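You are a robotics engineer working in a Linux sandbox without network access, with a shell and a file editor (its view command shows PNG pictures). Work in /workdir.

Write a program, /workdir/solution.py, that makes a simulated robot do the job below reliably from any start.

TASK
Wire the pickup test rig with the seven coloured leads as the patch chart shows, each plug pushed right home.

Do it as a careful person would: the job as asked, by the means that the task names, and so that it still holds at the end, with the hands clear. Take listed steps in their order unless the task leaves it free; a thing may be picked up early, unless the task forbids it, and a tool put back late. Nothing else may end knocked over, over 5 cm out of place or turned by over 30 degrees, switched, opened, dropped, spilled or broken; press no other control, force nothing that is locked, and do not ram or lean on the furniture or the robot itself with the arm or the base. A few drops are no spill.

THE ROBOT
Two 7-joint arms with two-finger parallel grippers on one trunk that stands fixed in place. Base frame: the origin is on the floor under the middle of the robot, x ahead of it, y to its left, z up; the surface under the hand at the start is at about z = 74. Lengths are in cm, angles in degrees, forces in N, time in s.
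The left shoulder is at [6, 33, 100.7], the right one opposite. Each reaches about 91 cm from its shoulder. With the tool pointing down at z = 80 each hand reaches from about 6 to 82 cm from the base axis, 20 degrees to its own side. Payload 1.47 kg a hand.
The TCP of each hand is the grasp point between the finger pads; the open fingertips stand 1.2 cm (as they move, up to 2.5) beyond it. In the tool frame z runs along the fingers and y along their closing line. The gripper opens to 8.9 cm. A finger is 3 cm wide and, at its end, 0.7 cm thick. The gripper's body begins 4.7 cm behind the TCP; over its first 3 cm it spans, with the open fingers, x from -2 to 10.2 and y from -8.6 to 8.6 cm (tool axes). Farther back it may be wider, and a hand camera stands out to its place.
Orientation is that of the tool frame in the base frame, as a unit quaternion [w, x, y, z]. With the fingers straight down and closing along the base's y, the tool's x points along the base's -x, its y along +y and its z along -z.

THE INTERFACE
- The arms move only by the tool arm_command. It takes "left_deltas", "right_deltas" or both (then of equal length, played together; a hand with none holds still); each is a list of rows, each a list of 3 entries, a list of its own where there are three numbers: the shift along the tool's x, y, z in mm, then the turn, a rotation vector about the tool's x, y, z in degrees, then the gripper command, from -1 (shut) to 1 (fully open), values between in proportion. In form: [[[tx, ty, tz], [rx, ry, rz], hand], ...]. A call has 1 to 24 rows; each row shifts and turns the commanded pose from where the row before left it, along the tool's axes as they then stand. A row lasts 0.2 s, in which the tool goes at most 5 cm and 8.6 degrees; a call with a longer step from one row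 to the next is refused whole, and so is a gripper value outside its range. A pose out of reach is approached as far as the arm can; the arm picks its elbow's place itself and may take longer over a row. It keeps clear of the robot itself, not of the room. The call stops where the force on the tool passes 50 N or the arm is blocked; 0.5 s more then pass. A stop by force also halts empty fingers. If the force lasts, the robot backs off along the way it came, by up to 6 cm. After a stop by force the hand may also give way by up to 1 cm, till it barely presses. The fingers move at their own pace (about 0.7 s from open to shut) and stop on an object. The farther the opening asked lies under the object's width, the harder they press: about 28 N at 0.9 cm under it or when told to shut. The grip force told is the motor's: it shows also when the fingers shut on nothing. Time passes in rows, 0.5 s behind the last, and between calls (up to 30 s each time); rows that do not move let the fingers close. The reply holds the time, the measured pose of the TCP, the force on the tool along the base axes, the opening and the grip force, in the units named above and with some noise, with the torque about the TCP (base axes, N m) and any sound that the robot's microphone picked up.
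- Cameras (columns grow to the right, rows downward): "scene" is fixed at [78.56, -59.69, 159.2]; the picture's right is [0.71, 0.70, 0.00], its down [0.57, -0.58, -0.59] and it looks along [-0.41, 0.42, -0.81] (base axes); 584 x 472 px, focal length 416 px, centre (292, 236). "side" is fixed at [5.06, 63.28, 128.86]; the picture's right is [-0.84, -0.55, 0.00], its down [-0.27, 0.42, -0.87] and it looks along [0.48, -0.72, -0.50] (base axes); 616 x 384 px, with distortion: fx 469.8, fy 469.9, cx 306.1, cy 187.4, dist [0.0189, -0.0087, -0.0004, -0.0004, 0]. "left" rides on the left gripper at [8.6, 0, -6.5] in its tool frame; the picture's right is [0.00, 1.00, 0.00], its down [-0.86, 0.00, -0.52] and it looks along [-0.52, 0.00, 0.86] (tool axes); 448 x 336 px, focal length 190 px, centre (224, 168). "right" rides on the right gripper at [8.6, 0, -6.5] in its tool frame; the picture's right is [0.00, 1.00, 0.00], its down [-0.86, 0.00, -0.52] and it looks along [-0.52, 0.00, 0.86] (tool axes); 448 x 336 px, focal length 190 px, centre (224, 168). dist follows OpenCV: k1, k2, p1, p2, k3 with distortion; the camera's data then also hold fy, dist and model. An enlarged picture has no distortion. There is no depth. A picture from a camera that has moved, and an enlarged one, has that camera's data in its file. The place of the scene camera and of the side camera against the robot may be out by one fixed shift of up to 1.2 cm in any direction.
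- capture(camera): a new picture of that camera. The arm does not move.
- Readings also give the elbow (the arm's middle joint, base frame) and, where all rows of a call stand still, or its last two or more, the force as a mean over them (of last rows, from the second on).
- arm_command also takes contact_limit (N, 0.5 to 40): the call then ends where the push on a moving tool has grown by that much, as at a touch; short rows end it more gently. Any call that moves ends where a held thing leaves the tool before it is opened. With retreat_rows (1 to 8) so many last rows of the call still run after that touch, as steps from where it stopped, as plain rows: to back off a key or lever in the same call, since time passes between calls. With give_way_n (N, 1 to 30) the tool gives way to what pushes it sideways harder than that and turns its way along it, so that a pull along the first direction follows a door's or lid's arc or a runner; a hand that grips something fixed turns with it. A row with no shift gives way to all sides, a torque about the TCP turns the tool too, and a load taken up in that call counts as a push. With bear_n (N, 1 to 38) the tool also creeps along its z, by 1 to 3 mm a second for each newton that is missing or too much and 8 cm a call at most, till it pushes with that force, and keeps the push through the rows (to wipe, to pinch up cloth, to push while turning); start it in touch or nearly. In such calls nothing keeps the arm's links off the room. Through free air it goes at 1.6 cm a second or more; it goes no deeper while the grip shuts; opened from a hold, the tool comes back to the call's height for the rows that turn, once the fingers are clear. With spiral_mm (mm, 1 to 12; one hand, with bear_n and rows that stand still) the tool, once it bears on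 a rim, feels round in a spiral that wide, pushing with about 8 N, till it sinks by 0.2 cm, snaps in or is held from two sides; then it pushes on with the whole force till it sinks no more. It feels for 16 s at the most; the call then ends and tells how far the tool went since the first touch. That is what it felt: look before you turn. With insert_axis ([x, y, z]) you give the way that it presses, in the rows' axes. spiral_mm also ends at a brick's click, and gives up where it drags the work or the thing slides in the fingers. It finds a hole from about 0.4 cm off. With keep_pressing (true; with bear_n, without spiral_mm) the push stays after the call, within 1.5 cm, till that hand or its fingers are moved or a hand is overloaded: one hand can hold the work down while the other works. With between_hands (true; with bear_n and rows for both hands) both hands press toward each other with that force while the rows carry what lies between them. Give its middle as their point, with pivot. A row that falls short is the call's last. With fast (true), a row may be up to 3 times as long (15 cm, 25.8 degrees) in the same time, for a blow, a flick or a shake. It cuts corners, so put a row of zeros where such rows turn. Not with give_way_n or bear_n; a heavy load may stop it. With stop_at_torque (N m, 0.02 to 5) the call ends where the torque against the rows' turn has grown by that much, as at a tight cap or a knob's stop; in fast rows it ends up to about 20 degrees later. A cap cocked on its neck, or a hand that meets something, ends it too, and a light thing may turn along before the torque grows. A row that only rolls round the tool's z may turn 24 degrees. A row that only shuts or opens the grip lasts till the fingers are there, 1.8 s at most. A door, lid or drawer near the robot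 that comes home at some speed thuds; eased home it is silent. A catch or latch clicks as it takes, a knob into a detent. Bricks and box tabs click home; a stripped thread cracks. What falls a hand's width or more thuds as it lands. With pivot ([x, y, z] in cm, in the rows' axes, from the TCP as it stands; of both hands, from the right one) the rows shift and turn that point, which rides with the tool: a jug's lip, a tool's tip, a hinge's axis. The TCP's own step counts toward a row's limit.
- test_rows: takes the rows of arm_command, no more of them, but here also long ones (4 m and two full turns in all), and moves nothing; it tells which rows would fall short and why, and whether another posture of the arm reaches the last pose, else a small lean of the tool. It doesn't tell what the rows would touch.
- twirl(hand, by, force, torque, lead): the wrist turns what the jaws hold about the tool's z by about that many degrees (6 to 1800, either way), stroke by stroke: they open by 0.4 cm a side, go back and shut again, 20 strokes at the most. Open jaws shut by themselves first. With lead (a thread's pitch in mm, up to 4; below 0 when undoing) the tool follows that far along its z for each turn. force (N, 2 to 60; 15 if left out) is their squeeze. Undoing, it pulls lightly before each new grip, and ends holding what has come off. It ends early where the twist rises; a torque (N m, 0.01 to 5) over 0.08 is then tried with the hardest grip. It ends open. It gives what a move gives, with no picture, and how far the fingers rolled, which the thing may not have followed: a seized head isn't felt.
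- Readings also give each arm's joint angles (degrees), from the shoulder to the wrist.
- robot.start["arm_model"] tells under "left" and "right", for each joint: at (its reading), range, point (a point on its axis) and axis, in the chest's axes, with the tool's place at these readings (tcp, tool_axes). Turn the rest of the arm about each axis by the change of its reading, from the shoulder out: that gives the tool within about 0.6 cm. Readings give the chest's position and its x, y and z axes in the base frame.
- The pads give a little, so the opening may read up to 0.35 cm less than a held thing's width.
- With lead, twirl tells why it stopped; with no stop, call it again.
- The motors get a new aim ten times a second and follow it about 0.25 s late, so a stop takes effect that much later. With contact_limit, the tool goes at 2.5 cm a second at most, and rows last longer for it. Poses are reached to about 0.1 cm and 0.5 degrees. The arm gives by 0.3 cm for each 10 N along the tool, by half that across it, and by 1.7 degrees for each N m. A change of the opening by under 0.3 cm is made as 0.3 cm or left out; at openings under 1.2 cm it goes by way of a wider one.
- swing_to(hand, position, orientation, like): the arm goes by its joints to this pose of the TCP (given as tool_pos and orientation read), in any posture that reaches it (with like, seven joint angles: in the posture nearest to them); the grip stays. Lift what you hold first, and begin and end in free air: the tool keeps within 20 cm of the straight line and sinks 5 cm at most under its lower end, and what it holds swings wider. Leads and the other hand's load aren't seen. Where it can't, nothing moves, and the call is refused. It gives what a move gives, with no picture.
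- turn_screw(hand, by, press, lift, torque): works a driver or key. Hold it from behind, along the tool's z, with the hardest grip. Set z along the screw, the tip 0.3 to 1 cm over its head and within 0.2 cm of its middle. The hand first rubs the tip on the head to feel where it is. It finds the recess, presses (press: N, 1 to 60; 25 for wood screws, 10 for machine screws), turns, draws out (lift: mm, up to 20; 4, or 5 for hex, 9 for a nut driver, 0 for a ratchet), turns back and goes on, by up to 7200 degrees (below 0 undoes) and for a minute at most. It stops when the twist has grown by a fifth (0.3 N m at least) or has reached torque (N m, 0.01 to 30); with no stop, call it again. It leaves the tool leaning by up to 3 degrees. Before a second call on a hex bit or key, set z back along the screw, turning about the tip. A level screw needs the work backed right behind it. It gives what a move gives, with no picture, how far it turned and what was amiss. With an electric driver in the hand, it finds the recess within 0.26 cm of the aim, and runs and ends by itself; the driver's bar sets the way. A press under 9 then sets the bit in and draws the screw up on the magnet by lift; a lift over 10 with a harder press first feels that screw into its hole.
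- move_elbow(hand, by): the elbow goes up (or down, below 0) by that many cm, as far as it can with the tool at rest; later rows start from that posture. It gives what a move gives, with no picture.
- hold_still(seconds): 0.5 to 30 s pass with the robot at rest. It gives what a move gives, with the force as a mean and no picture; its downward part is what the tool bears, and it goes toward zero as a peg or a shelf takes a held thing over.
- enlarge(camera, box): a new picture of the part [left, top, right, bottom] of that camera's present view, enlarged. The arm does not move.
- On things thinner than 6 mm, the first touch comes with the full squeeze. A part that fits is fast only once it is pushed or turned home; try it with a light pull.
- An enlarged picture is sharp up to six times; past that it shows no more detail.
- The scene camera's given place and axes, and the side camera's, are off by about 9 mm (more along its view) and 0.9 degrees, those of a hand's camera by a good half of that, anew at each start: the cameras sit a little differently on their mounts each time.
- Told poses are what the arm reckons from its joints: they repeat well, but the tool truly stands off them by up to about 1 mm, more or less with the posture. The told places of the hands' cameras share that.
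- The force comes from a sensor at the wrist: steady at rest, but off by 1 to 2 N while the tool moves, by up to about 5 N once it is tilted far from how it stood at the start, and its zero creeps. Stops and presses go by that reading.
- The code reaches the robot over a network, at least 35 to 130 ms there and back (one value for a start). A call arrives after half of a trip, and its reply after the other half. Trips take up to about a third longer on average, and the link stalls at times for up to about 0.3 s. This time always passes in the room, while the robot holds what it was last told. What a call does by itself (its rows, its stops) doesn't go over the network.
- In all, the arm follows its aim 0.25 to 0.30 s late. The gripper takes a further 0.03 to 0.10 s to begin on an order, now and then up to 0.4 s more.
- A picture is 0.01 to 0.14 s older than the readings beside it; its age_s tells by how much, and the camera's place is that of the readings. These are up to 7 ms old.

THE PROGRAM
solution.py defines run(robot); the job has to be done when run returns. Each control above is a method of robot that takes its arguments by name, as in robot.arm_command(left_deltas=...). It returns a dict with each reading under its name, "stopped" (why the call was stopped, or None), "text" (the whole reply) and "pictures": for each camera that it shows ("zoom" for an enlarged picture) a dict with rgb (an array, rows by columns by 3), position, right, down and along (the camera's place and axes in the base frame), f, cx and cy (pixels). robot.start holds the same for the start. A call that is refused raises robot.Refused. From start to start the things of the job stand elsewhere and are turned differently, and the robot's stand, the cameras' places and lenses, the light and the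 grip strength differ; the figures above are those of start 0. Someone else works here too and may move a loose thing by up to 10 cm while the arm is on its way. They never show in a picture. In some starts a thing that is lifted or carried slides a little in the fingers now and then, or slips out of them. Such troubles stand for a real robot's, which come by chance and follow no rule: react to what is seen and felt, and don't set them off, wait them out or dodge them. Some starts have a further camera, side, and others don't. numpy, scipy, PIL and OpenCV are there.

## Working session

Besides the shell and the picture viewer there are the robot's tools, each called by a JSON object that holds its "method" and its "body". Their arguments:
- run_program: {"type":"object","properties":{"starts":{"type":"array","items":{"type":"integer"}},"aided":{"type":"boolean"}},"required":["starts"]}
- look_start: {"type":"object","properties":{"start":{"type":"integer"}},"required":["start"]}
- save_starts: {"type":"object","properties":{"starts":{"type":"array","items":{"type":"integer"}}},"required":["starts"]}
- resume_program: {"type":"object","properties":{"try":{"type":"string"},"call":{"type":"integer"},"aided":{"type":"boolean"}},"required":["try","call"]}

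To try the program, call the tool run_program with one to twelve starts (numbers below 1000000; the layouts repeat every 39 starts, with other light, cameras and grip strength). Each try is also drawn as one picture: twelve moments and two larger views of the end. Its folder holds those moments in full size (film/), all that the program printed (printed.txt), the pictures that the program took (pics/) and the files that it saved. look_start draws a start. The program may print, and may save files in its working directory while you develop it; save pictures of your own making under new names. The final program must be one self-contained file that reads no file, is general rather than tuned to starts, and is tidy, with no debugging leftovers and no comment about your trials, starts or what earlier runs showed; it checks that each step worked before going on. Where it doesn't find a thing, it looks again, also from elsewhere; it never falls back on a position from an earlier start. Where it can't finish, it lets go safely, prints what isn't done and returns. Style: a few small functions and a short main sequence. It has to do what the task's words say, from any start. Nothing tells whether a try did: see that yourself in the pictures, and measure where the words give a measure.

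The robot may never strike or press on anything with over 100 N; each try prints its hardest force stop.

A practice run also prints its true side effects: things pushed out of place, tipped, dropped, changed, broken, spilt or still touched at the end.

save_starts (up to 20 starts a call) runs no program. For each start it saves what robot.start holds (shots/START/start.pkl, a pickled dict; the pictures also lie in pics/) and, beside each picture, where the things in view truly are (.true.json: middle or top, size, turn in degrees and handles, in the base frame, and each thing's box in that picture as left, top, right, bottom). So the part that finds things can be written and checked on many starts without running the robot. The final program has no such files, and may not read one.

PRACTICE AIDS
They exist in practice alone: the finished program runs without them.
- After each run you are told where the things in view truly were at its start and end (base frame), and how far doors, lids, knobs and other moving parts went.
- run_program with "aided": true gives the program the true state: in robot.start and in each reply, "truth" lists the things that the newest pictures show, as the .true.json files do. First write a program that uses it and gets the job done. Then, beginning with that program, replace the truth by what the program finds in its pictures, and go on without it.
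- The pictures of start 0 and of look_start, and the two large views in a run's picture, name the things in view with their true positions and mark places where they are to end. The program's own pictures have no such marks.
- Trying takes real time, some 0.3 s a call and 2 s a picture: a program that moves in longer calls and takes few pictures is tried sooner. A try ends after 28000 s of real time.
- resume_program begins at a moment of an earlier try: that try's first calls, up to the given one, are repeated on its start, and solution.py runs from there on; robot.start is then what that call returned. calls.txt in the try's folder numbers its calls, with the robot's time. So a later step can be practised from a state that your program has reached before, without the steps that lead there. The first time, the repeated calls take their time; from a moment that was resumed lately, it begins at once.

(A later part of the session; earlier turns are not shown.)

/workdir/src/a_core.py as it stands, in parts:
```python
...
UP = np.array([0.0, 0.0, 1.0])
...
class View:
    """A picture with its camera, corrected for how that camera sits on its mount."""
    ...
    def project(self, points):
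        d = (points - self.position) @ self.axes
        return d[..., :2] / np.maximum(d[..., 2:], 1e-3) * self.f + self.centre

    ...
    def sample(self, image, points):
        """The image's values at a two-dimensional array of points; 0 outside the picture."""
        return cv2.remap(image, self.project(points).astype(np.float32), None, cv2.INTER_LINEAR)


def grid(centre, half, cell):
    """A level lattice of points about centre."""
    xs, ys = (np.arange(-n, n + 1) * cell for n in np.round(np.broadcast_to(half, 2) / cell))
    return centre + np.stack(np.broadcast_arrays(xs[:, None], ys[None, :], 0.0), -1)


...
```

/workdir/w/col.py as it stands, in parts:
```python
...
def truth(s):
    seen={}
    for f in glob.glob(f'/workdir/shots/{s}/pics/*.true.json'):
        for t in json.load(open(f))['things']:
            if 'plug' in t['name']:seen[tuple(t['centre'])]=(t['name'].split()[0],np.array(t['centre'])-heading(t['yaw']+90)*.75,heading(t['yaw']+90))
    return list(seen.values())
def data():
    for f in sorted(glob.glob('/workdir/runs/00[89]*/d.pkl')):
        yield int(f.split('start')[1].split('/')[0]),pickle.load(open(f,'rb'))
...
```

View /workdir/w/m.png

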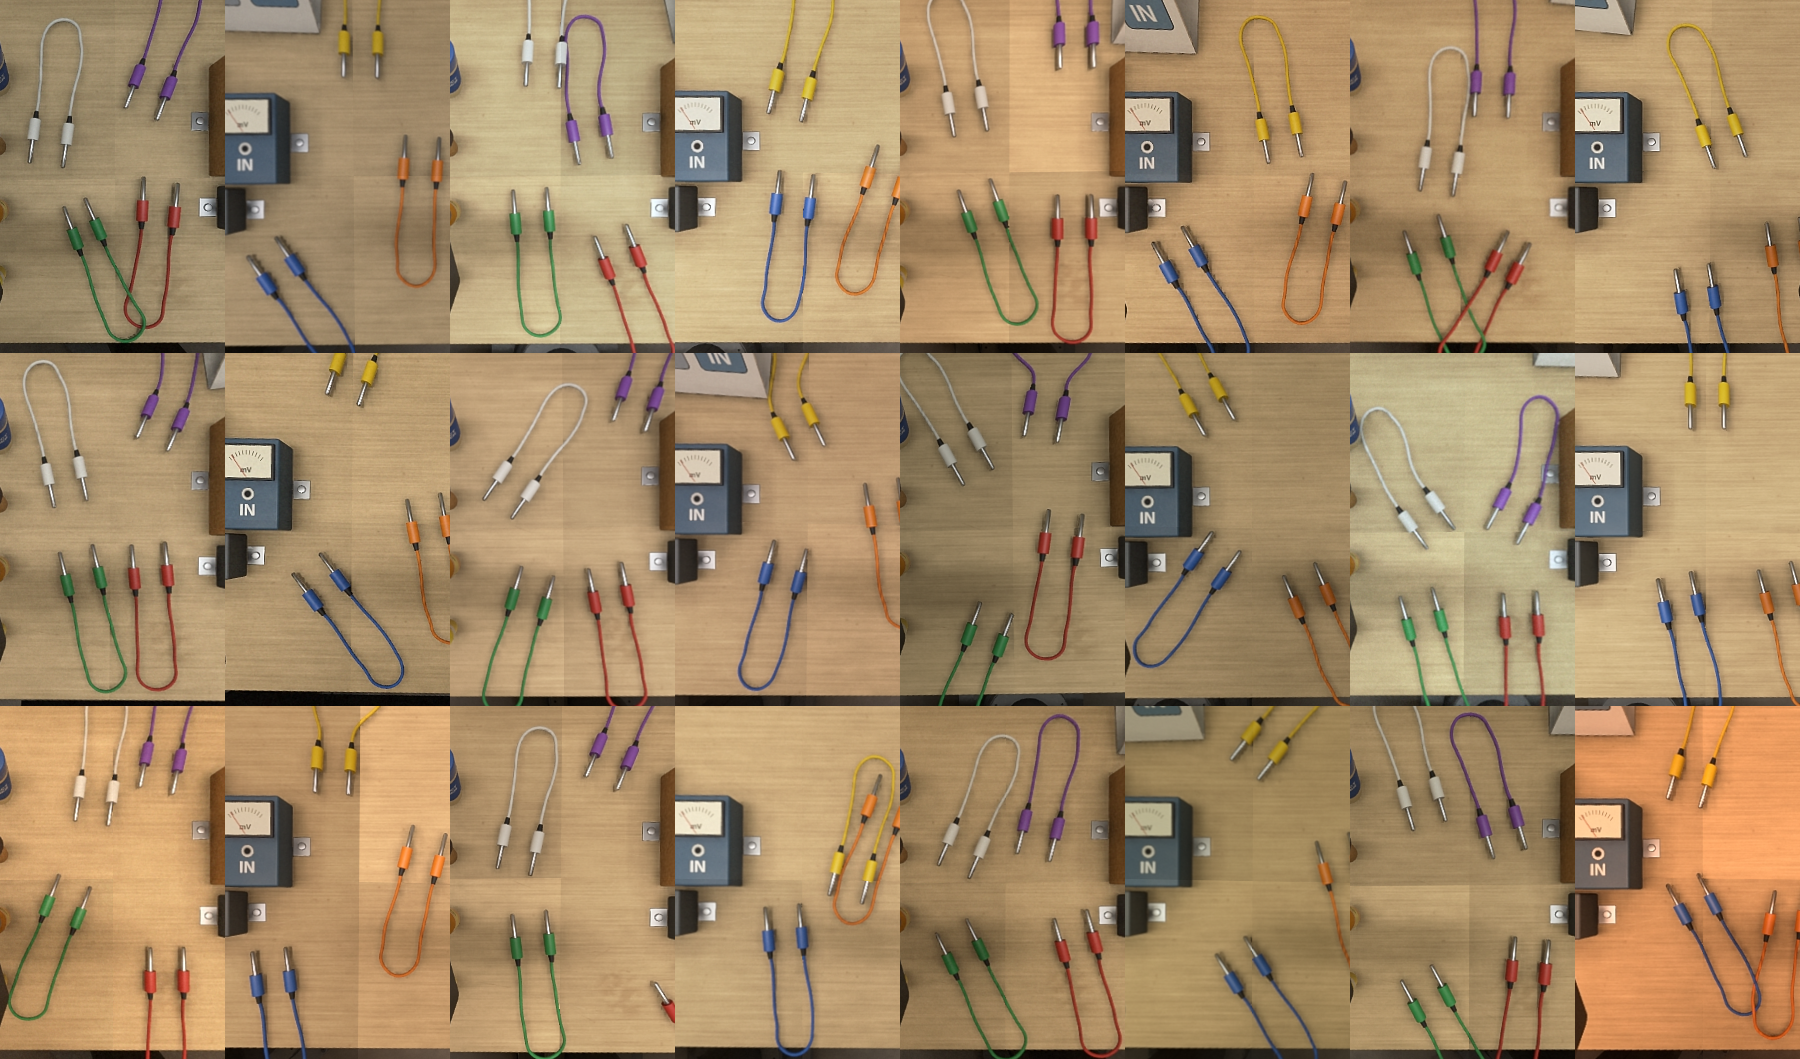

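```bash
cd /workdir && ls && cat src/a_core.py
```

```text
pics
runs
shots
solution.py
src
start0
w
"""Wire the pickup test rig as its patch chart shows.

Lengths are in cm and angles in degrees, in the robot's base frame unless said otherwise.
"""
import cv2
import numpy as np
from scipy import ndimage
from scipy.optimize import least_squares
from scipy.spatial.transform import Rotation

UP = np.array([0.0, 0.0, 1.0])
LENS = np.array([8.6, 0.0, -6.5])                   # a hand camera in its tool frame
LENS_AXES = np.array([[0, 1, 0], [-0.8556, 0, -0.5176], [-0.5176, 0, 0.8556]]).T
FULL_OPENING = 8.87


class Setback(Exception):
    """A step did not work; the caller looks again and tries anew."""


# ---------------------------------------------------------------- geometry

def unit(v):
    v = np.asarray(v, float)
    return v / np.linalg.norm(v, axis=-1, keepdims=True)


def heading(angle):
    return np.array([np.cos(np.radians(angle)), np.sin(np.radians(angle)), 0.0])


def bearing(v):
    return np.degrees(np.arctan2(v[1], v[0]))


def turn(axis, angle):
    return Rotation.from_rotvec(np.asarray(axis, float) * np.radians(angle)).as_matrix()


def frame(z, x):
    """The axes with this z whose x lies nearest to the given x."""
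    z = unit(z)
    x = unit(x - z * np.dot(x, z))
    return np.stack([x, np.cross(z, x), z], 1)


def path(start, goal, extra_roll=0, step=4.0):
    """Poses from start to goal: the tool's z tilts the short way while it rolls about it."""
    (p0, r0), (p1, r1) = start, goal
    normal = np.cross(r0[:, 2], r1[:, 2])
    tilt = np.degrees(np.arctan2(np.linalg.norm(normal), r0[:, 2] @ r1[:, 2]))
    normal = normal / (np.linalg.norm(normal) + 1e-12)
    roll = bearing(((turn(normal, tilt) @ r0).T @ r1)[:, 0]) + extra_roll
    n = int(max(np.linalg.norm(p1 - p0) / step, np.hypot(tilt, roll) / min(8, 3 * step))) + 1
    return [(p0 + (p1 - p0) * s, turn(normal, tilt * s) @ r0 @ turn(UP, roll * s))
            for s in np.arange(1, n + 1) / n]


class Chain:
    """The kinematics of one arm."""

    def __init__(self, start, name):
        model, chest = start["arm_model"][name], np.array(start["chest position"])
        self.zero, self.limits = np.radians(model["at"]), np.radians(model["range"])
        self.points, self.axes = np.array(model["point"]) + chest, unit(model["axis"])
        self.tcp = np.array(model["tcp"]) + chest
        self.tool = Rotation.from_matrix(np.array(model["tool_axes"]).T).as_matrix()

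    def forward(self, joints):
        rot, shift, points, axes = np.eye(3), np.zeros(3), [], []
        turns = Rotation.from_rotvec(self.axes * (joints - self.zero)[:, None]).as_matrix()
        for point, axis, r in zip(self.points, self.axes, turns):
            points.append(rot @ point + shift)
            axes.append(rot @ axis)
            rot, shift = rot @ r, shift + rot @ (point - r @ point)
        return rot @ self.tcp + shift, rot @ self.tool, np.array(points), np.array(axes)

    def follow(self, joints, poses, margin=6):
        """The joints at the end of these poses, or None if one is out of reach."""
        low, high = (self.limits + np.radians([margin, -margin])).T
        for p, r in poses:
            for _ in range(12):
                p0, r0, points, axes = self.forward(joints)
                error = np.r_[(p - p0) / 25, Rotation.from_matrix(r @ r0.T).as_rotvec()]
                if np.linalg.norm(error) < 0.01:
                    break
                jac = np.vstack([np.cross(axes, p0 - points).T / 25, axes.T])
                change = jac.T @ np.linalg.solve(jac @ jac.T + 0.01 * np.eye(6), error)
                joints = np.clip(joints + np.clip(change, -0.2, 0.2), low, high)
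            else:
                return None
        return joints


# ---------------------------------------------------------------- pictures

class View:
    """A picture with its camera, corrected for how that camera sits on its mount."""

    def __init__(self, picture, mount):
        self.picture, self.rgb, self.f = picture, picture["rgb"], picture["f"]
        axes = np.stack([picture["right"], picture["down"], picture["along"]], 1)
        self.position = picture["position"] + axes @ mount[:3]
        self.axes = axes @ turn(mount[3:], 1)
        self.centre = np.array([picture["cx"], picture["cy"]]) - 0.5

    def project(self, points):
        d = (points - self.position) @ self.axes
        return d[..., :2] / np.maximum(d[..., 2:], 1e-3) * self.f + self.centre

    def rays(self, pixels):
        d = (pixels - self.centre) / self.f
        return unit(np.concatenate([d, np.ones_like(d[..., :1])], -1) @ self.axes.T)

    def sample(self, image, points):
        """The image's values at a two-dimensional array of points; 0 outside the picture."""
        return cv2.remap(image, self.project(points).astype(np.float32), None, cv2.INTER_LINEAR)


def grid(centre, half, cell):
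    """A level lattice of points about centre."""
    xs, ys = (np.arange(-n, n + 1) * cell for n in np.round(np.broadcast_to(half, 2) / cell))
    return centre + np.stack(np.broadcast_arrays(xs[:, None], ys[None, :], 0.0), -1)


def peaks(score, spacing, least):
    top = (score == ndimage.maximum_filter(score, spacing)) & (score > least)
    return sorted(map(tuple, np.argwhere(top)), key=lambda at: -score[at])


# ---------------------------------------------------------------- hands

class Hand:
    def __init__(self, robot, name):
        self.robot, self.name, self.reading = robot, name, robot.start
        self.side = 1 if name == "left" else -1
        self.chain = Chain(robot.start, name)
        self.mount = np.zeros(6)
        self.command = 1.0

    def read(self, what):
        return np.array(self.reading[f"{self.name}_{what}"], float)

    @property
    def pose(self):
        return self.read("tool_pos"), Rotation.from_quat(np.roll(self.read("orientation"), -1)).as_matrix()

    @property
    def joints(self):
        return np.radians(self.read("joint angles"))

    def play(self, rows, **options):
        """Run rows of (shift, turn); return why the arm stopped early, if it did."""
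        rows = [[list(map(float, s)), list(map(float, t)), self.command] for s, t in rows]
        for i in range(0, len(rows), 24):
            self.reading = self.robot.arm_command(**{self.name + "_deltas": rows[i:i + 24]}, **options)
            if self.reading["stopped"]:
                return self.reading["stopped"]
        return None

    def trace(self, poses, **options):
        poses = [self.pose] + poses
        rows = [(r0.T @ (p1 - p0) * 10, Rotation.from_matrix(r0.T @ r1).as_rotvec(degrees=True))
                for (p0, r0), (p1, r1) in zip(poses, poses[1:])]
        return self.play(rows + [(np.zeros(3), np.zeros(3))] * 2, **options)

    def route(self, goals, start=None, joints=None, step=4.0):
        """Poses through the goals, rolling the long way where the wrist needs it; None if out of reach."""
        poses = [start or self.pose]
        joints = self.joints if joints is None else joints
        for goal in goals:
            for extra in (0, 360, -360):
                leg = path(poses[-1], goal, extra, step)
                reached = self.chain.follow(joints, leg)
                if reached is not None:
                    break
            else:
                return None, None
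            poses, joints = poses + leg, reached
        return poses[1:], joints

    def move(self, position, axes=None, step=4.0, **options):
        goal = (np.asarray(position, float), self.pose[1] if axes is None else axes)
        poses = self.route([goal], step=step)[0] or path(self.pose, goal, 0, step)
        return self.trace(poses, **options)

    def open_to(self, gap):
        self.command = 2 * gap / FULL_OPENING - 1
        self.play([(np.zeros(3), np.zeros(3))])

    def zoom(self, box):
        return self.robot.enlarge(camera=self.name, box=list(map(float, box)))["pictures"]["zoom"]

    def look(self, point, zoom):
        """An enlarged view about a point."""
        p, r = self.pose
        d = (point - p - r @ LENS) @ r @ LENS_AXES
        middle = np.array([224.0, 168.0])
        half = middle / zoom
        at = np.clip(middle + 190 * d[:2] / d[2], half, 2 * middle - half)
        return View(self.zoom(np.r_[at - half, at + half]), self.mount)

    def look_wide(self):
        """The camera's whole view at twice its resolution."""
        tiles = [[self.zoom([x, y, x + 224, y + 168]) for x in (0, 224)] for y in (0, 168)]
        rgb = np.vstack([np.hstack([tile["rgb"] for tile in row]) for row in tiles])
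        return View(dict(tiles[0][0], rgb=rgb), self.mount)


def camera_pose(target, distance, azimuth=0, slant=(0, 0)):
    """The tool pose whose camera looks down at target; the picture's top is toward azimuth."""
    along = unit([slant[0], slant[1], -1])
    down = frame(along, -heading(azimuth))[:, 0]
    axes = np.stack([np.cross(down, along), down, along], 1) @ LENS_AXES.T
    return target - along * distance - axes @ LENS, Rotation.from_matrix(axes).as_matrix()
```

```bash
cd /workdir && cat src/b_rig.py src/z_collect.py && cat w/col.py && cat w/mr.py && cat w/base.py
```

```text
# ---------------------------------------------------------------- the rig

# Sockets in the rig's frame: the selector's row, then the pickups' row and the meter.
PITCH, ROW_GAP, RIG_HEIGHT = 5.0, 6.2, 3.8
SOCKETS = {name: (0.0, -PITCH * i, 0.0) for i, name in enumerate(["1", "2", "3", "4", "5", "6", "OUT"])}
SOCKETS.update({name: (ROW_GAP, -PITCH * i, 0.0) for i, name in enumerate("ABCDEF")})
SOCKETS["IN"] = (ROW_GAP, -34.7, 0.0)
SOCKET_PLAN = np.array(list(SOCKETS.values()))


class Rig:
    def __init__(self, x, y, z, yaw):
        self.origin, self.yaw, self.axes = np.array([x, y, z]), yaw, turn(UP, yaw)
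        self.table = z - RIG_HEIGHT

    def at(self, local):
        return self.origin + np.asarray(local, float) @ self.axes.T

    def local(self, points):
        return (points - self.origin) @ self.axes

    def socket(self, name):
        return self.at(SOCKETS[name])


def ring_scores(view, points, cell):
    """How much darker each point is than a socket's ring about it: all round, and on average."""
    image = view.sample(view.rgb[..., 2].astype(np.float32), points)
    n = int(0.7 / cell)
    dx, dy = np.mgrid[-n:n + 1, -n:n + 1] * cell
    radius, angle = np.hypot(dx, dy), np.arctan2(dy, dx)
    ring = (radius > 0.42) & (radius < 0.62)
    masks = [radius < 0.22] + [ring & (np.cos(angle - k * np.pi / 4) > 0.9) for k in range(8)]
    hole, *sectors = [cv2.filter2D(image, -1, (m / m.sum()).astype(np.float32)) for m in masks]
    mean = np.mean(sectors, 0)
    return (np.min(sectors, 0) - hole) / (mean + 10), mean - hole


def spot_rig(view, top):
    """The rig whose sockets best match the rings in a wide view, or None."""
    cell = 0.1
    points = grid(np.r_[view.position[:2] + [8, 0], top], (30, 45), cell)
    score = ndimage.maximum_filter(np.clip(ring_scores(view, points, cell)[0], 0, 0.3), 7)[::2, ::2]
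    points, best = points[::2, ::2], (0, None)
    for yaw in np.arange(-15, 15.1, 1):
        offsets = np.round((SOCKET_PLAN @ turn(UP, yaw).T)[:, :2] / (2 * cell)).astype(int)
        total = cv2.blur(sum(np.roll(score, -o, (0, 1)) for o in offsets) / len(offsets), (3, 3))
        at = np.unravel_index(total.argmax(), total.shape)
        if total[at] > best[0]:
            best = (total[at], Rig(*points[at], yaw))
    return best[1] if best[0] > 0.12 else None


def socket_pixels(view, rig, reach):
    """(index, pixel) of each socket that shows within reach of where it is expected."""
    cell, found = 0.04, []
    for i, expected in enumerate(rig.at(SOCKET_PLAN)):
        points = grid(expected, reach + 0.8, cell)
        pixels = view.project(points[[0, 0, -1, -1], [0, -1, 0, -1]])
        score, contrast = (s[20:-20, 20:-20] for s in ring_scores(view, points, cell))
        a, b = np.unravel_index(score.argmax(), score.shape)
        if score[a, b] > 0.2 and pixels.min() > 0 and np.all(pixels < view.rgb.shape[1::-1]):
            near = np.hypot(*(np.indices(score.shape) - np.reshape([a, b], (2, 1, 1)))) * cell < 0.25
            weight = np.maximum(contrast - 0.7 * contrast[a, b], 0) * near
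            found.append((i, view.project(np.tensordot(weight, points[20:-20, 20:-20], 2) / weight.sum())))
    return found


def fit_mount(views, rig):
    """The camera's mounting error and the rig's pose that explain several views of the sockets."""
    x = np.r_[np.zeros(6), rig.origin, rig.yaw]
    for reach in (1.6, 0.4):
        seen = [(v.picture, socket_pixels(View(v.picture, x[:6]), Rig(*x[6:]), reach)) for v in views]
        seen = [(picture, *map(np.array, zip(*found))) for picture, found in seen if len(found) >= 6]
        if len(seen) < 4:
            raise Setback("too few views of the sockets")

        def misfit(x):
            places = Rig(*x[6:]).at(SOCKET_PLAN)
            return np.concatenate([(View(picture, x[:6]).project(places[index]) - pixels).ravel()
                                   for picture, index, pixels in seen] + [x[:6]])

        x = least_squares(misfit, x, loss="soft_l1").x
    if np.median(np.abs(misfit(x))) > 1.5:
        raise Setback("the views of the sockets disagree")
    return x[:6], Rig(*x[6:])

import pickle
def run(robot):
    L,R=Hand(robot,'left'),Hand(robot,'right');D={}
    def vis(h,pose,tag):
        s=h.move(*pose);e=np.linalg.norm(h.pose[0]-pose[0])
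        if s or e>.3:print(tag,h.name,s,round(e,1),h.read('joint angles'))
    def park(h):
        h.move(np.r_[h.pose[0][:2],113]);vis(h,camera_pose(np.array([38,h.side*52,77.8]),45,h.side*10),'park')
    park(L);park(R)
    vis(R,camera_pose(np.array([42,-5,77.8]),44),'wide')
    v=R.look_wide();D['wide']=v.picture
    rig=spot_rig(v,77.8)
    for h in (R,L):
        c=rig.at([3,-17,0]);views=[]
        for d,az,sl in[(32,0,(0,0)),(27,-50*h.side,(0,-.15*h.side)),(36,0,(.4,0)),(28,35*h.side,(.1,-.3*h.side)),(30,-25*h.side,(.05,-.5*h.side))]:
            vis(h,camera_pose(c,d,az,sl),'cal');views.append(h.look(c,1.6))
        D['cal'+h.name]=[v.picture for v in views]
        try:
            h.mount,rg=fit_mount(views,rig);D['mount'+h.name]=h.mount;D['rig'+h.name]=np.r_[rg.origin,rg.yaw]
            if h is R:rig=rg
        except Setback as e:print(e)
        if h is R:
            t=rig.at([24,-15,8]);vis(h,camera_pose(t,42,0,(1.3,0)),'chart');D['chart']=h.look(t,1.7).picture
        D['home'+h.name]=[]
        t=rig.at([3,16 if h is L else -46,-3])
        for sl in((.05,-.25*h.side),(.3,.2*h.side)):
            vis(h,camera_pose(t,38,0,sl),'home');D['home'+h.name].append(h.look_wide().picture)
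        park(h)
    pickle.dump(D,open('d.pkl','wb'))
import sys,glob,pickle,json,collections;sys.path.insert(0,'/workdir/w')
exec(open('/workdir/src/a_core.py').read()+open('/workdir/src/b_rig.py').read())
from mont import mont
np.set_printoptions(precision=2,suppress=True,linewidth=200)
def truth(s):
    seen={}
    for f in glob.glob(f'/workdir/shots/{s}/pics/*.true.json'):
        for t in json.load(open(f))['things']:
            if 'plug' in t['name']:seen[tuple(t['centre'])]=(t['name'].split()[0],np.array(t['centre'])-heading(t['yaw']+90)*.75,heading(t['yaw']+90))
    return list(seen.values())
def data():
    for f in sorted(glob.glob('/workdir/runs/00[89]*/d.pkl')):
        yield int(f.split('start')[1].split('/')[0]),pickle.load(open(f,'rb'))
if __name__=='__main__':
  ims=[]
  for s,D in data():
    rig=Rig(*D['rigright']);row=[]
    for h,c in(('left',[3,16,-3.1]),('right',[3,-44,-3.1])):
        v=View(D['home'+h][0],D['mount'+h])
        row.append(v.sample(v.rgb,grid(rig.at(c),(22,14),.125))[::-1,::-1])
    ims.append(np.hstack(row))
  cv2.imwrite('/workdir/w/m.png',mont(ims,4)[...,::-1])
import sys,glob,os
sys.path.insert(0,'/workdir/w')
from mont import *
def last(): return sorted(glob.glob('/workdir/runs/*'))[-1]
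if __name__=='__main__':
    d=last() if sys.argv[1]=='-' else glob.glob(f'/workdir/runs/{sys.argv[1]}*')[0]
    cols=int(sys.argv[2]);W=int(sys.argv[3])
    fs=[f for f in sorted(glob.glob(d+'/pics/*.png')) if '/000_' not in f]
    if len(sys.argv)>4:
        if ':' in sys.argv[4]: fs=eval('fs['+sys.argv[4]+']')
        else: fs=[f for a in sys.argv[4:] for f in fs if int(os.path.basename(f).split('_')[0])==int(a)]
    ims=[]
    for f in fs:
        im=cv2.imread(f);im=cv2.resize(im,(W,int(im.shape[0]*W/im.shape[1])),interpolation=cv2.INTER_AREA)
        cv2.putText(im,os.path.basename(f)[:-4],(3,14),0,0.5,(0,255,255),1);ims.append(im)
    cv2.imwrite('/workdir/w/m.png',mont(ims,cols));print(d,len(fs))
import numpy as np, cv2, pickle, time
from scipy.spatial.transform import Rotation as Ro
np.set_printoptions(precision=2,suppress=True,linewidth=200)
def pose(r,h):
    q=r[h+'_orientation']
    return np.array(r[h+'_tool_pos'],float),Ro.from_quat(list(q[1:])+[q[0]]).as_matrix()
def rows_to(p,R,p1,R1,g,step=4.5,turn=8.0):
    rv=Ro.from_matrix(R.T@R1).as_rotvec()
    n=int(max(1,np.ceil(np.linalg.norm(p1-p)/step),np.ceil(np.degrees(np.linalg.norm(rv))/turn)))
    rows=[]
    for i in range(n):
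        Ri=R@Ro.from_rotvec(rv*i/n).as_matrix()
        rows.append([(Ri.T@(p1-p)*10/n).tolist(),np.degrees(rv/n).tolist(),g])
    return rows
class B:
    def __init__(s,robot):
        s.r=robot;s.last=robot.start;s.g={'left':1,'right':1}
    def go(s,h,p1,R1=None,g=None,step=4.5,turn=8.0,**kw):
        p,R=pose(s.last,h)
        if R1 is None:R1=R
        if g is not None:s.g[h]=g
        rows=rows_to(p,R,np.array(p1,float),R1,s.g[h],step,turn)
        for i in range(0,len(rows),24):
            s.last=s.r.arm_command(**{h+'_deltas':rows[i:i+24]},**kw)
            if s.last['stopped']:print('STOP',s.last['stopped']);break
        return s.last
DOWN=np.array([[-1,0,0],[0,1,0],[0,0,-1.]])
def ori(yaw=0,pitch=0):
    return Ro.from_euler('z',yaw,degrees=True).as_matrix()@DOWN@Ro.from_euler('y',pitch,degrees=True).as_matrix()
def proj(c,P):
    d=np.asarray(P,float)-c['position']
    z=d@c['along']
    return np.stack([c['cx']+c['f']*(d@c['right'])/z,c['cy']+c['f']*(d@c['down'])/z],-1)
def frame(z,x):
    z=np.array(z,float);z/=np.linalg.norm(z);x=np.array(x,float);x-=z*(x@z);x/=np.linalg.norm(x)
    return np.stack([x,np.cross(z,x),z],1)
def quat(R):
    q=Ro.from_matrix(R).as_quat();return [q[3],q[0],q[1],q[2]]
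def camof(r,h):
    p,R=pose(r,h)
    return dict(position=p+R@[8.6,0,-6.5],right=R@[0,1,0],down=R@[-.8556,0,-.5176],along=R@[-.5176,0,.8556],f=190.1,cx=224,cy=168)
def zoom_at(robot,r,h,P,k):
    u=proj(camof(r,h),P);w,hh=224/k,168/k
    u=np.clip(u,[w,hh],[448-w,336-hh])
    return robot.enlarge(camera=h,box=[u[0]-w,u[1]-hh,u[0]+w,u[1]+hh])['pictures']['zoom']
def swing(b,h,p,R,**kw):
    b.last=b.r.swing_to(hand=h,position=list(map(float,p)),orientation=list(map(float,quat(R))),**kw);return b.last
def look_pose(target,dist,yaw,tilt,side=0):
    # yaw 180: camera ahead of the gripper; tilt: camera axis leaning along picture-up
    R=Ro.from_euler('z',yaw,degrees=True).as_matrix()@Ro.from_euler('x',side,degrees=True).as_matrix()@ori(0,31.17+tilt)
    al=R@[-.5176,0,.8556]
    return np.array(target,float)-al*dist-R@[8.6,0,-6.5],R
def plugR(a,xside,phi):
    # tool orientation with plug axis a=(sin phi,0,cos phi) in the tool; xside: side on which the tool's +x lies
    F=frame(a,xside)
    return F@Ro.from_euler('y',-phi,degrees=True).as_matrix()
def show(r,h,tag=''):
    p,R=pose(r,h)
    print(tag,r['t'],p,np.array(r[h+'_force']),np.array(r[h+'_moment']),r[h+'_finger_gap'],r[h+'_finger_force'],r['stopped'] or '')
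def snap(robot,cam,P,w):
    c=robot.start['pictures'][cam];u=proj(c,P);H,W=c['rgb'].shape[:2];h=w*H/W
    u=np.clip(u,[w,h],[W-w,H-h])
    robot.enlarge(camera=cam,box=[u[0]-w,u[1]-h,u[0]+w,u[1]+h])
def grip(b,h,g):
    b.g[h]=g;b.last=b.r.arm_command(**{h+'_deltas':[[[0,0,0],[0,0,0],g]]});return b.last
def pick_slant(b,h,c,yaw,phi=35):
    a=np.array([np.cos(np.radians(yaw+90)),np.sin(np.radians(yaw+90)),0])
    rear=np.array(c)-2.1*a
    R=plugR(a,[0,0,1],phi)
    p=rear+.45*a-R@np.array([-1.15,0,2.1])
    r=swing(b,h,p+[0,0,12],R)
    r=b.go(h,p+[0,0,1.5],R,g=-.35)
    r=b.go(h,p+[0,0,-1],R,contact_limit=3)
    r=b.go(h,pose(r,h)[0]+[0,0,.15],R)
    r=grip(b,h,-1);show(r,h,'grip')
    p,R=pose(r,h);tip=R.T@(rear+5.4*a-p)
    b.go(h,p+[0,0,10],R,step=2)
    return tip
def plugs(r,name):
    return [(t['centre'],t['yaw'],t['tilt']) for t in r['truth'] if t['name']==name+' plug'] if isinstance(r['truth'],list) else [(t['centre'],t['yaw'],t['tilt']) for t in r['truth']['things'] if t['name']==name+' plug']
```

View /workdir/start0/pics/000_scene.png

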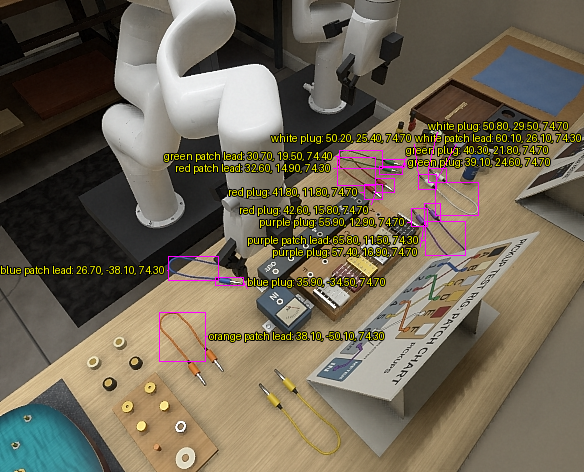

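```bash
cd /workdir && python3 w/col.py && cat w/mont.py && cat w/kin.py | head -60
```

```text
import pickle,sys,cv2,numpy as np
def mont(ims,cols):
    h=max(i.shape[0] for i in ims);w=max(i.shape[1] for i in ims)
    rows=(len(ims)+cols-1)//cols
    M=np.zeros((rows*h,cols*w,3),np.uint8)
    for k,i in enumerate(ims):
        M[(k//cols)*h:(k//cols)*h+i.shape[0],(k%cols)*w:(k%cols)*w+i.shape[1]]=i
    return M
if __name__=='__main__':
    cam=sys.argv[1];ss=[int(a) for a in sys.argv[3:]]
    ims=[]
    for s in ss:
        d=pickle.load(open(f'shots/{s}/start.pkl','rb'))
        im=d['pictures'][cam]['rgb'][:,:,::-1].copy()
        cv2.putText(im,str(s),(5,20),0,0.7,(0,255,255),2)
        ims.append(im)
    cv2.imwrite('w/m.png',mont(ims,int(sys.argv[2])))
from base import *
class Arm:
    def __init__(s,st,h):
        m=st['arm_model'][h];s.at=np.radians(m['at']);s.lim=np.radians(m['range'])
        o=np.array(st['chest position']);s.pt=np.array(m['point'])+o;s.ax=np.array(m['axis']);s.ax/=np.linalg.norm(s.ax,axis=1)[:,None]
        s.tcp=np.array(m['tcp'])+o;s.R=Ro.from_matrix(np.array(m['tool_axes']).T).as_matrix()
    def fk(s,q):
        Rs=Ro.from_rotvec(s.ax*(q-s.at)[:,None]).as_matrix()
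        R=np.eye(3);t=np.zeros(3);P=[];A=[]
        for i in range(7):
            P.append(R@s.pt[i]+t);A.append(R@s.ax[i])
            t=t+R@(s.pt[i]-Rs[i]@s.pt[i]);R=R@Rs[i]
        return R@s.tcp+t,R@s.R,np.array(P),np.array(A)
    def ik(s,q,p,R,n=40,null=0):
        q=q.copy()
        for k in range(n):
            p0,R0,P,A=s.fk(q)
            e=np.r_[(p-p0)/25,Ro.from_matrix(R@R0.T).as_rotvec()]
            if np.linalg.norm(e)<1e-3:break
            J=np.vstack([np.cross(A,p0-P).T/25,A.T])
            dq=J.T@np.linalg.solve(J@J.T+2e-3*np.eye(6),e)
            q=np.clip(q+dq*min(1,.3/np.abs(dq).max()),s.lim[:,0],s.lim[:,1])
        return q,np.linalg.norm(e)
    def follow(s,q,poses):
        out=[]
        p,R,_,_=s.fk(q)
        for p1,R1 in poses:
            rv=Ro.from_matrix(R.T@R1).as_rotvec();n=int(max(np.linalg.norm(p1-p)/3,np.linalg.norm(rv)/.12))+1;w=0
            for i in range(1,n+1):
                q,e=s.ik(q,p+(p1-p)*i/n,R@Ro.from_rotvec(rv*i/n).as_matrix(),10);w=max(w,e)
            out.append((np.degrees(q).round().astype(int),w));p,R=p1,R1
        return out
def dirv(az):return np.array([np.cos(np.radians(az)),np.sin(np.radians(az)),0])
if __name__=='__main__':
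    st=pickle.load(open('../shots/0/start.pkl','rb'));A=Arm(st,'right')
    qh=np.radians([0,0,0,120,0,60,-70])
    print(A.fk(qh)[:2])
    up=np.array([0,0,1.])
    for sx,sy in[(38,18.7),(43,24.4),(43,-1),(58.8,-1.3),(55,18.4)]:
      for k in(0,3,6):
        S=np.array([sx,sy-5*k,77.8]);G=np.array([sx-10,S[1],76.5]);a=dirv(90)
        Rv=plugR(a,up,90);Rs=plugR(a,up,35);Rn=plugR(-up,dirv(180),35);Rf=plugR(-up,dirv(-80),35);Rm=plugR(-up,dirv(0),35)
        Rm=plugR(dirv(20)-up*1.0,up,35)
        o=A.follow(qh,[(G+up*15,Rv),(G,Rv),(G,Rs),(G+up*8,Rs),(S+[-6,0,8],Rn),(S+[-2,0,3],Rn)])
        o2=A.follow(np.radians(o[3][0]),[(S+[-4,0,15],Rm),(S+[6,-2,20],Rf),(S+[6,-2,3],Rf)])
        print((sx,sy,k),'stage',o[2][0],'near',o[-1][0],'%.2f'%max(w for _,w in o),'far',o2[-1][0],'%.2f'%max(w for _,w in o2))
```

View /workdir/w/m.png

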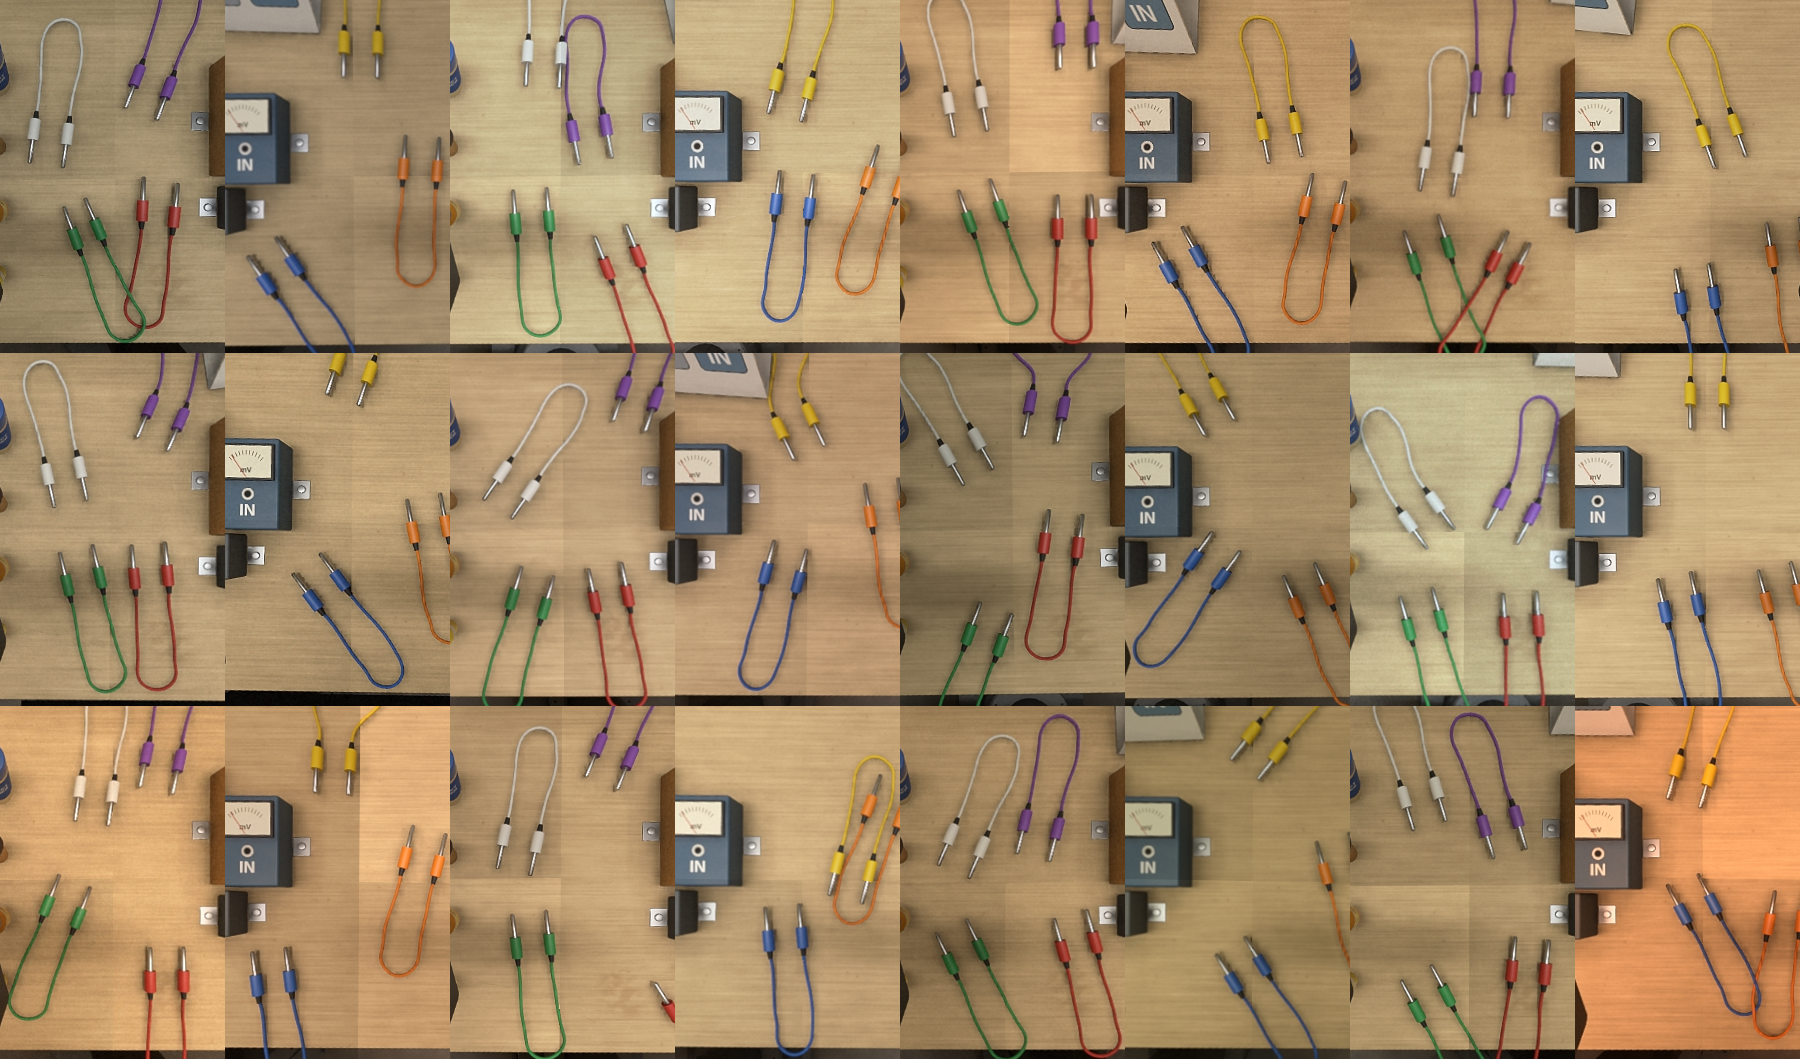

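```bash
cd /workdir && cat > w/col2.py <<'E'
from col import *
acc=collections.defaultdict(list)
for s,D in data():
    T=truth(s)
    for h in('left','right'):
      for pic in D['home'+h]:
        v=View(pic,D['mount'+h]);im=v.rgb.astype(np.float32)
        for col,c,a in T:
            n=np.cross(UP,a);P=c+np.linspace(-.9,.9,7)[:,None,None]*a+np.linspace(-.35,.35,5)[None,:,None]*n
            u=v.project(c)
            if u.min()<20 or u[0]>876 or u[1]>652:continue
            ty,tx=int(u[1]//336),int(u[0]//448)
            g=grid(c,5,.2);uu=v.project(g);ok=(uu[...,0]//448==tx)&(uu[...,1]//336==ty)
            b=np.median(v.sample(im,g)[ok],0)
            p=np.median(v.sample(im,P).reshape(-1,3),0)
            rel=np.median(v.sample(im,c-a*1.75+np.zeros((1,1,3))).reshape(-1,3),0)
            acc[col].append((s,p,b));acc['relief'].append((s,rel,b))
for col,L in acc.items():
    r=np.array([np.log((p+8)/(b+8)) for s,p,b in L]);ch=r-r.mean(1,keepdims=True)
    print(col,len(L),np.median(r,0),'chroma',np.median(ch,0),'sd',ch.std(0),'lum',np.percentile(r.mean(1),[5,50,95]))
for s,p,b in acc['white'][::4]:print(s,p,b)
for s,p,b in acc['blue'][::4]:print(s,p,b)
E
python3 w/col2.py
```

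```text
green 48 [-0.77 -0.05 -0.23] chroma [-0.42  0.3   0.12] sd [0.03 0.03 0.01] lum [-0.48 -0.36 -0.25]
relief 309 [-0.98 -0.88 -0.62] chroma [-0.13 -0.05  0.18] sd [0.2  0.15 0.2 ] lum [-1.31 -0.81  0.31]
red 72 [-0.01 -0.65 -0.49] chroma [ 0.39 -0.27 -0.11] sd [0.12 0.08 0.07] lum [-0.77 -0.38 -0.2 ]
white 49 [0.16 0.29 0.51] chroma [-0.16 -0.03  0.19] sd [0.02 0.   0.01] lum [0.22 0.32 0.36]
purple 72 [-0.33 -0.59  0.24] chroma [-0.1  -0.37  0.47] sd [0.04 0.13 0.16] lum [-0.51 -0.23 -0.15]
blue 68 [-0.85 -0.41  0.26] chroma [-0.52 -0.07  0.6 ] sd [0.05 0.02 0.04] lum [-0.6  -0.33 -0.21]
0 [177.48 178.35 172.63] [138.09 123.28  94.74]
24 [215.52 221.22 218.43] [197.47 180.5  139.36]
24 [151.39 135.52 126.38] [177.55 154.85 121.95]
1 [218.63 201.25 183.16] [191.74 154.32 110.54]
10 [212.83 200.99 184.31] [188.85 154.39 110.38]
11 [199.07 196.49 184.62] [168.41 144.71 108.65]
12 [219.51 213.44 206.05] [185.   155.88 118.95]
14 [169.74 166.06 151.29] [154.44 133.89  97.95]
26 [216.56 226.01 225.71] [192.9  181.25 141.18]
27 [218.73 196.35 170.76] [188.53 145.77  98.5 ]
3 [208.38 197.61 182.92] [175.47 144.36 104.82]
4 [204.59 192.46 174.65] [167.94 138.38  96.56]
5 [194.25 187.   168.43] [167.06 140.71 100.38]
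0 [ 39.75  68.72 113.39] [148.75 132.88 104.06]
0 [ 67.53  94.24 152.69] [139.91 120.15  96.38]
24 [ 80.88 113.69 181.16] [197.85 172.05 132.65]
1 [ 48.06  68.49 105.95] [185.75 150.5  113.22]
1 [ 71.39  95.14 148.47] [166.09 133.51  99.69]
10 [ 56.93  82.31 133.59] [169.24 139.6  101.71]
11 [ 59.69  81.7  129.31] [181.42 155.66 118.59]
11 [ 74.09 103.47 160.18] [173.07 146.77 111.27]
12 [ 78.61 104.29 165.  ] [183.62 149.84 115.34]
14 [ 54.63  81.99 131.81] [132.66 113.94  87.09]
26 [ 50.91  83.31 137.32] [178.   167.88 140.17]
26 [ 90.07 123.88 190.83] [211.71 181.32 138.08]
27 [ 61.86  83.38 127.75] [179.34 141.4  102.53]
3 [ 64.93  79.94 117.37] [173.12 145.12 113.52]
3 [ 92.2  120.83 180.96] [201.12 169.38 126.69]
4 [ 62.44  85.72 122.2 ] [147.6  124.62  86.03]
5 [ 92.68  96.48 124.72] [211.72 139.88  87.69]
```

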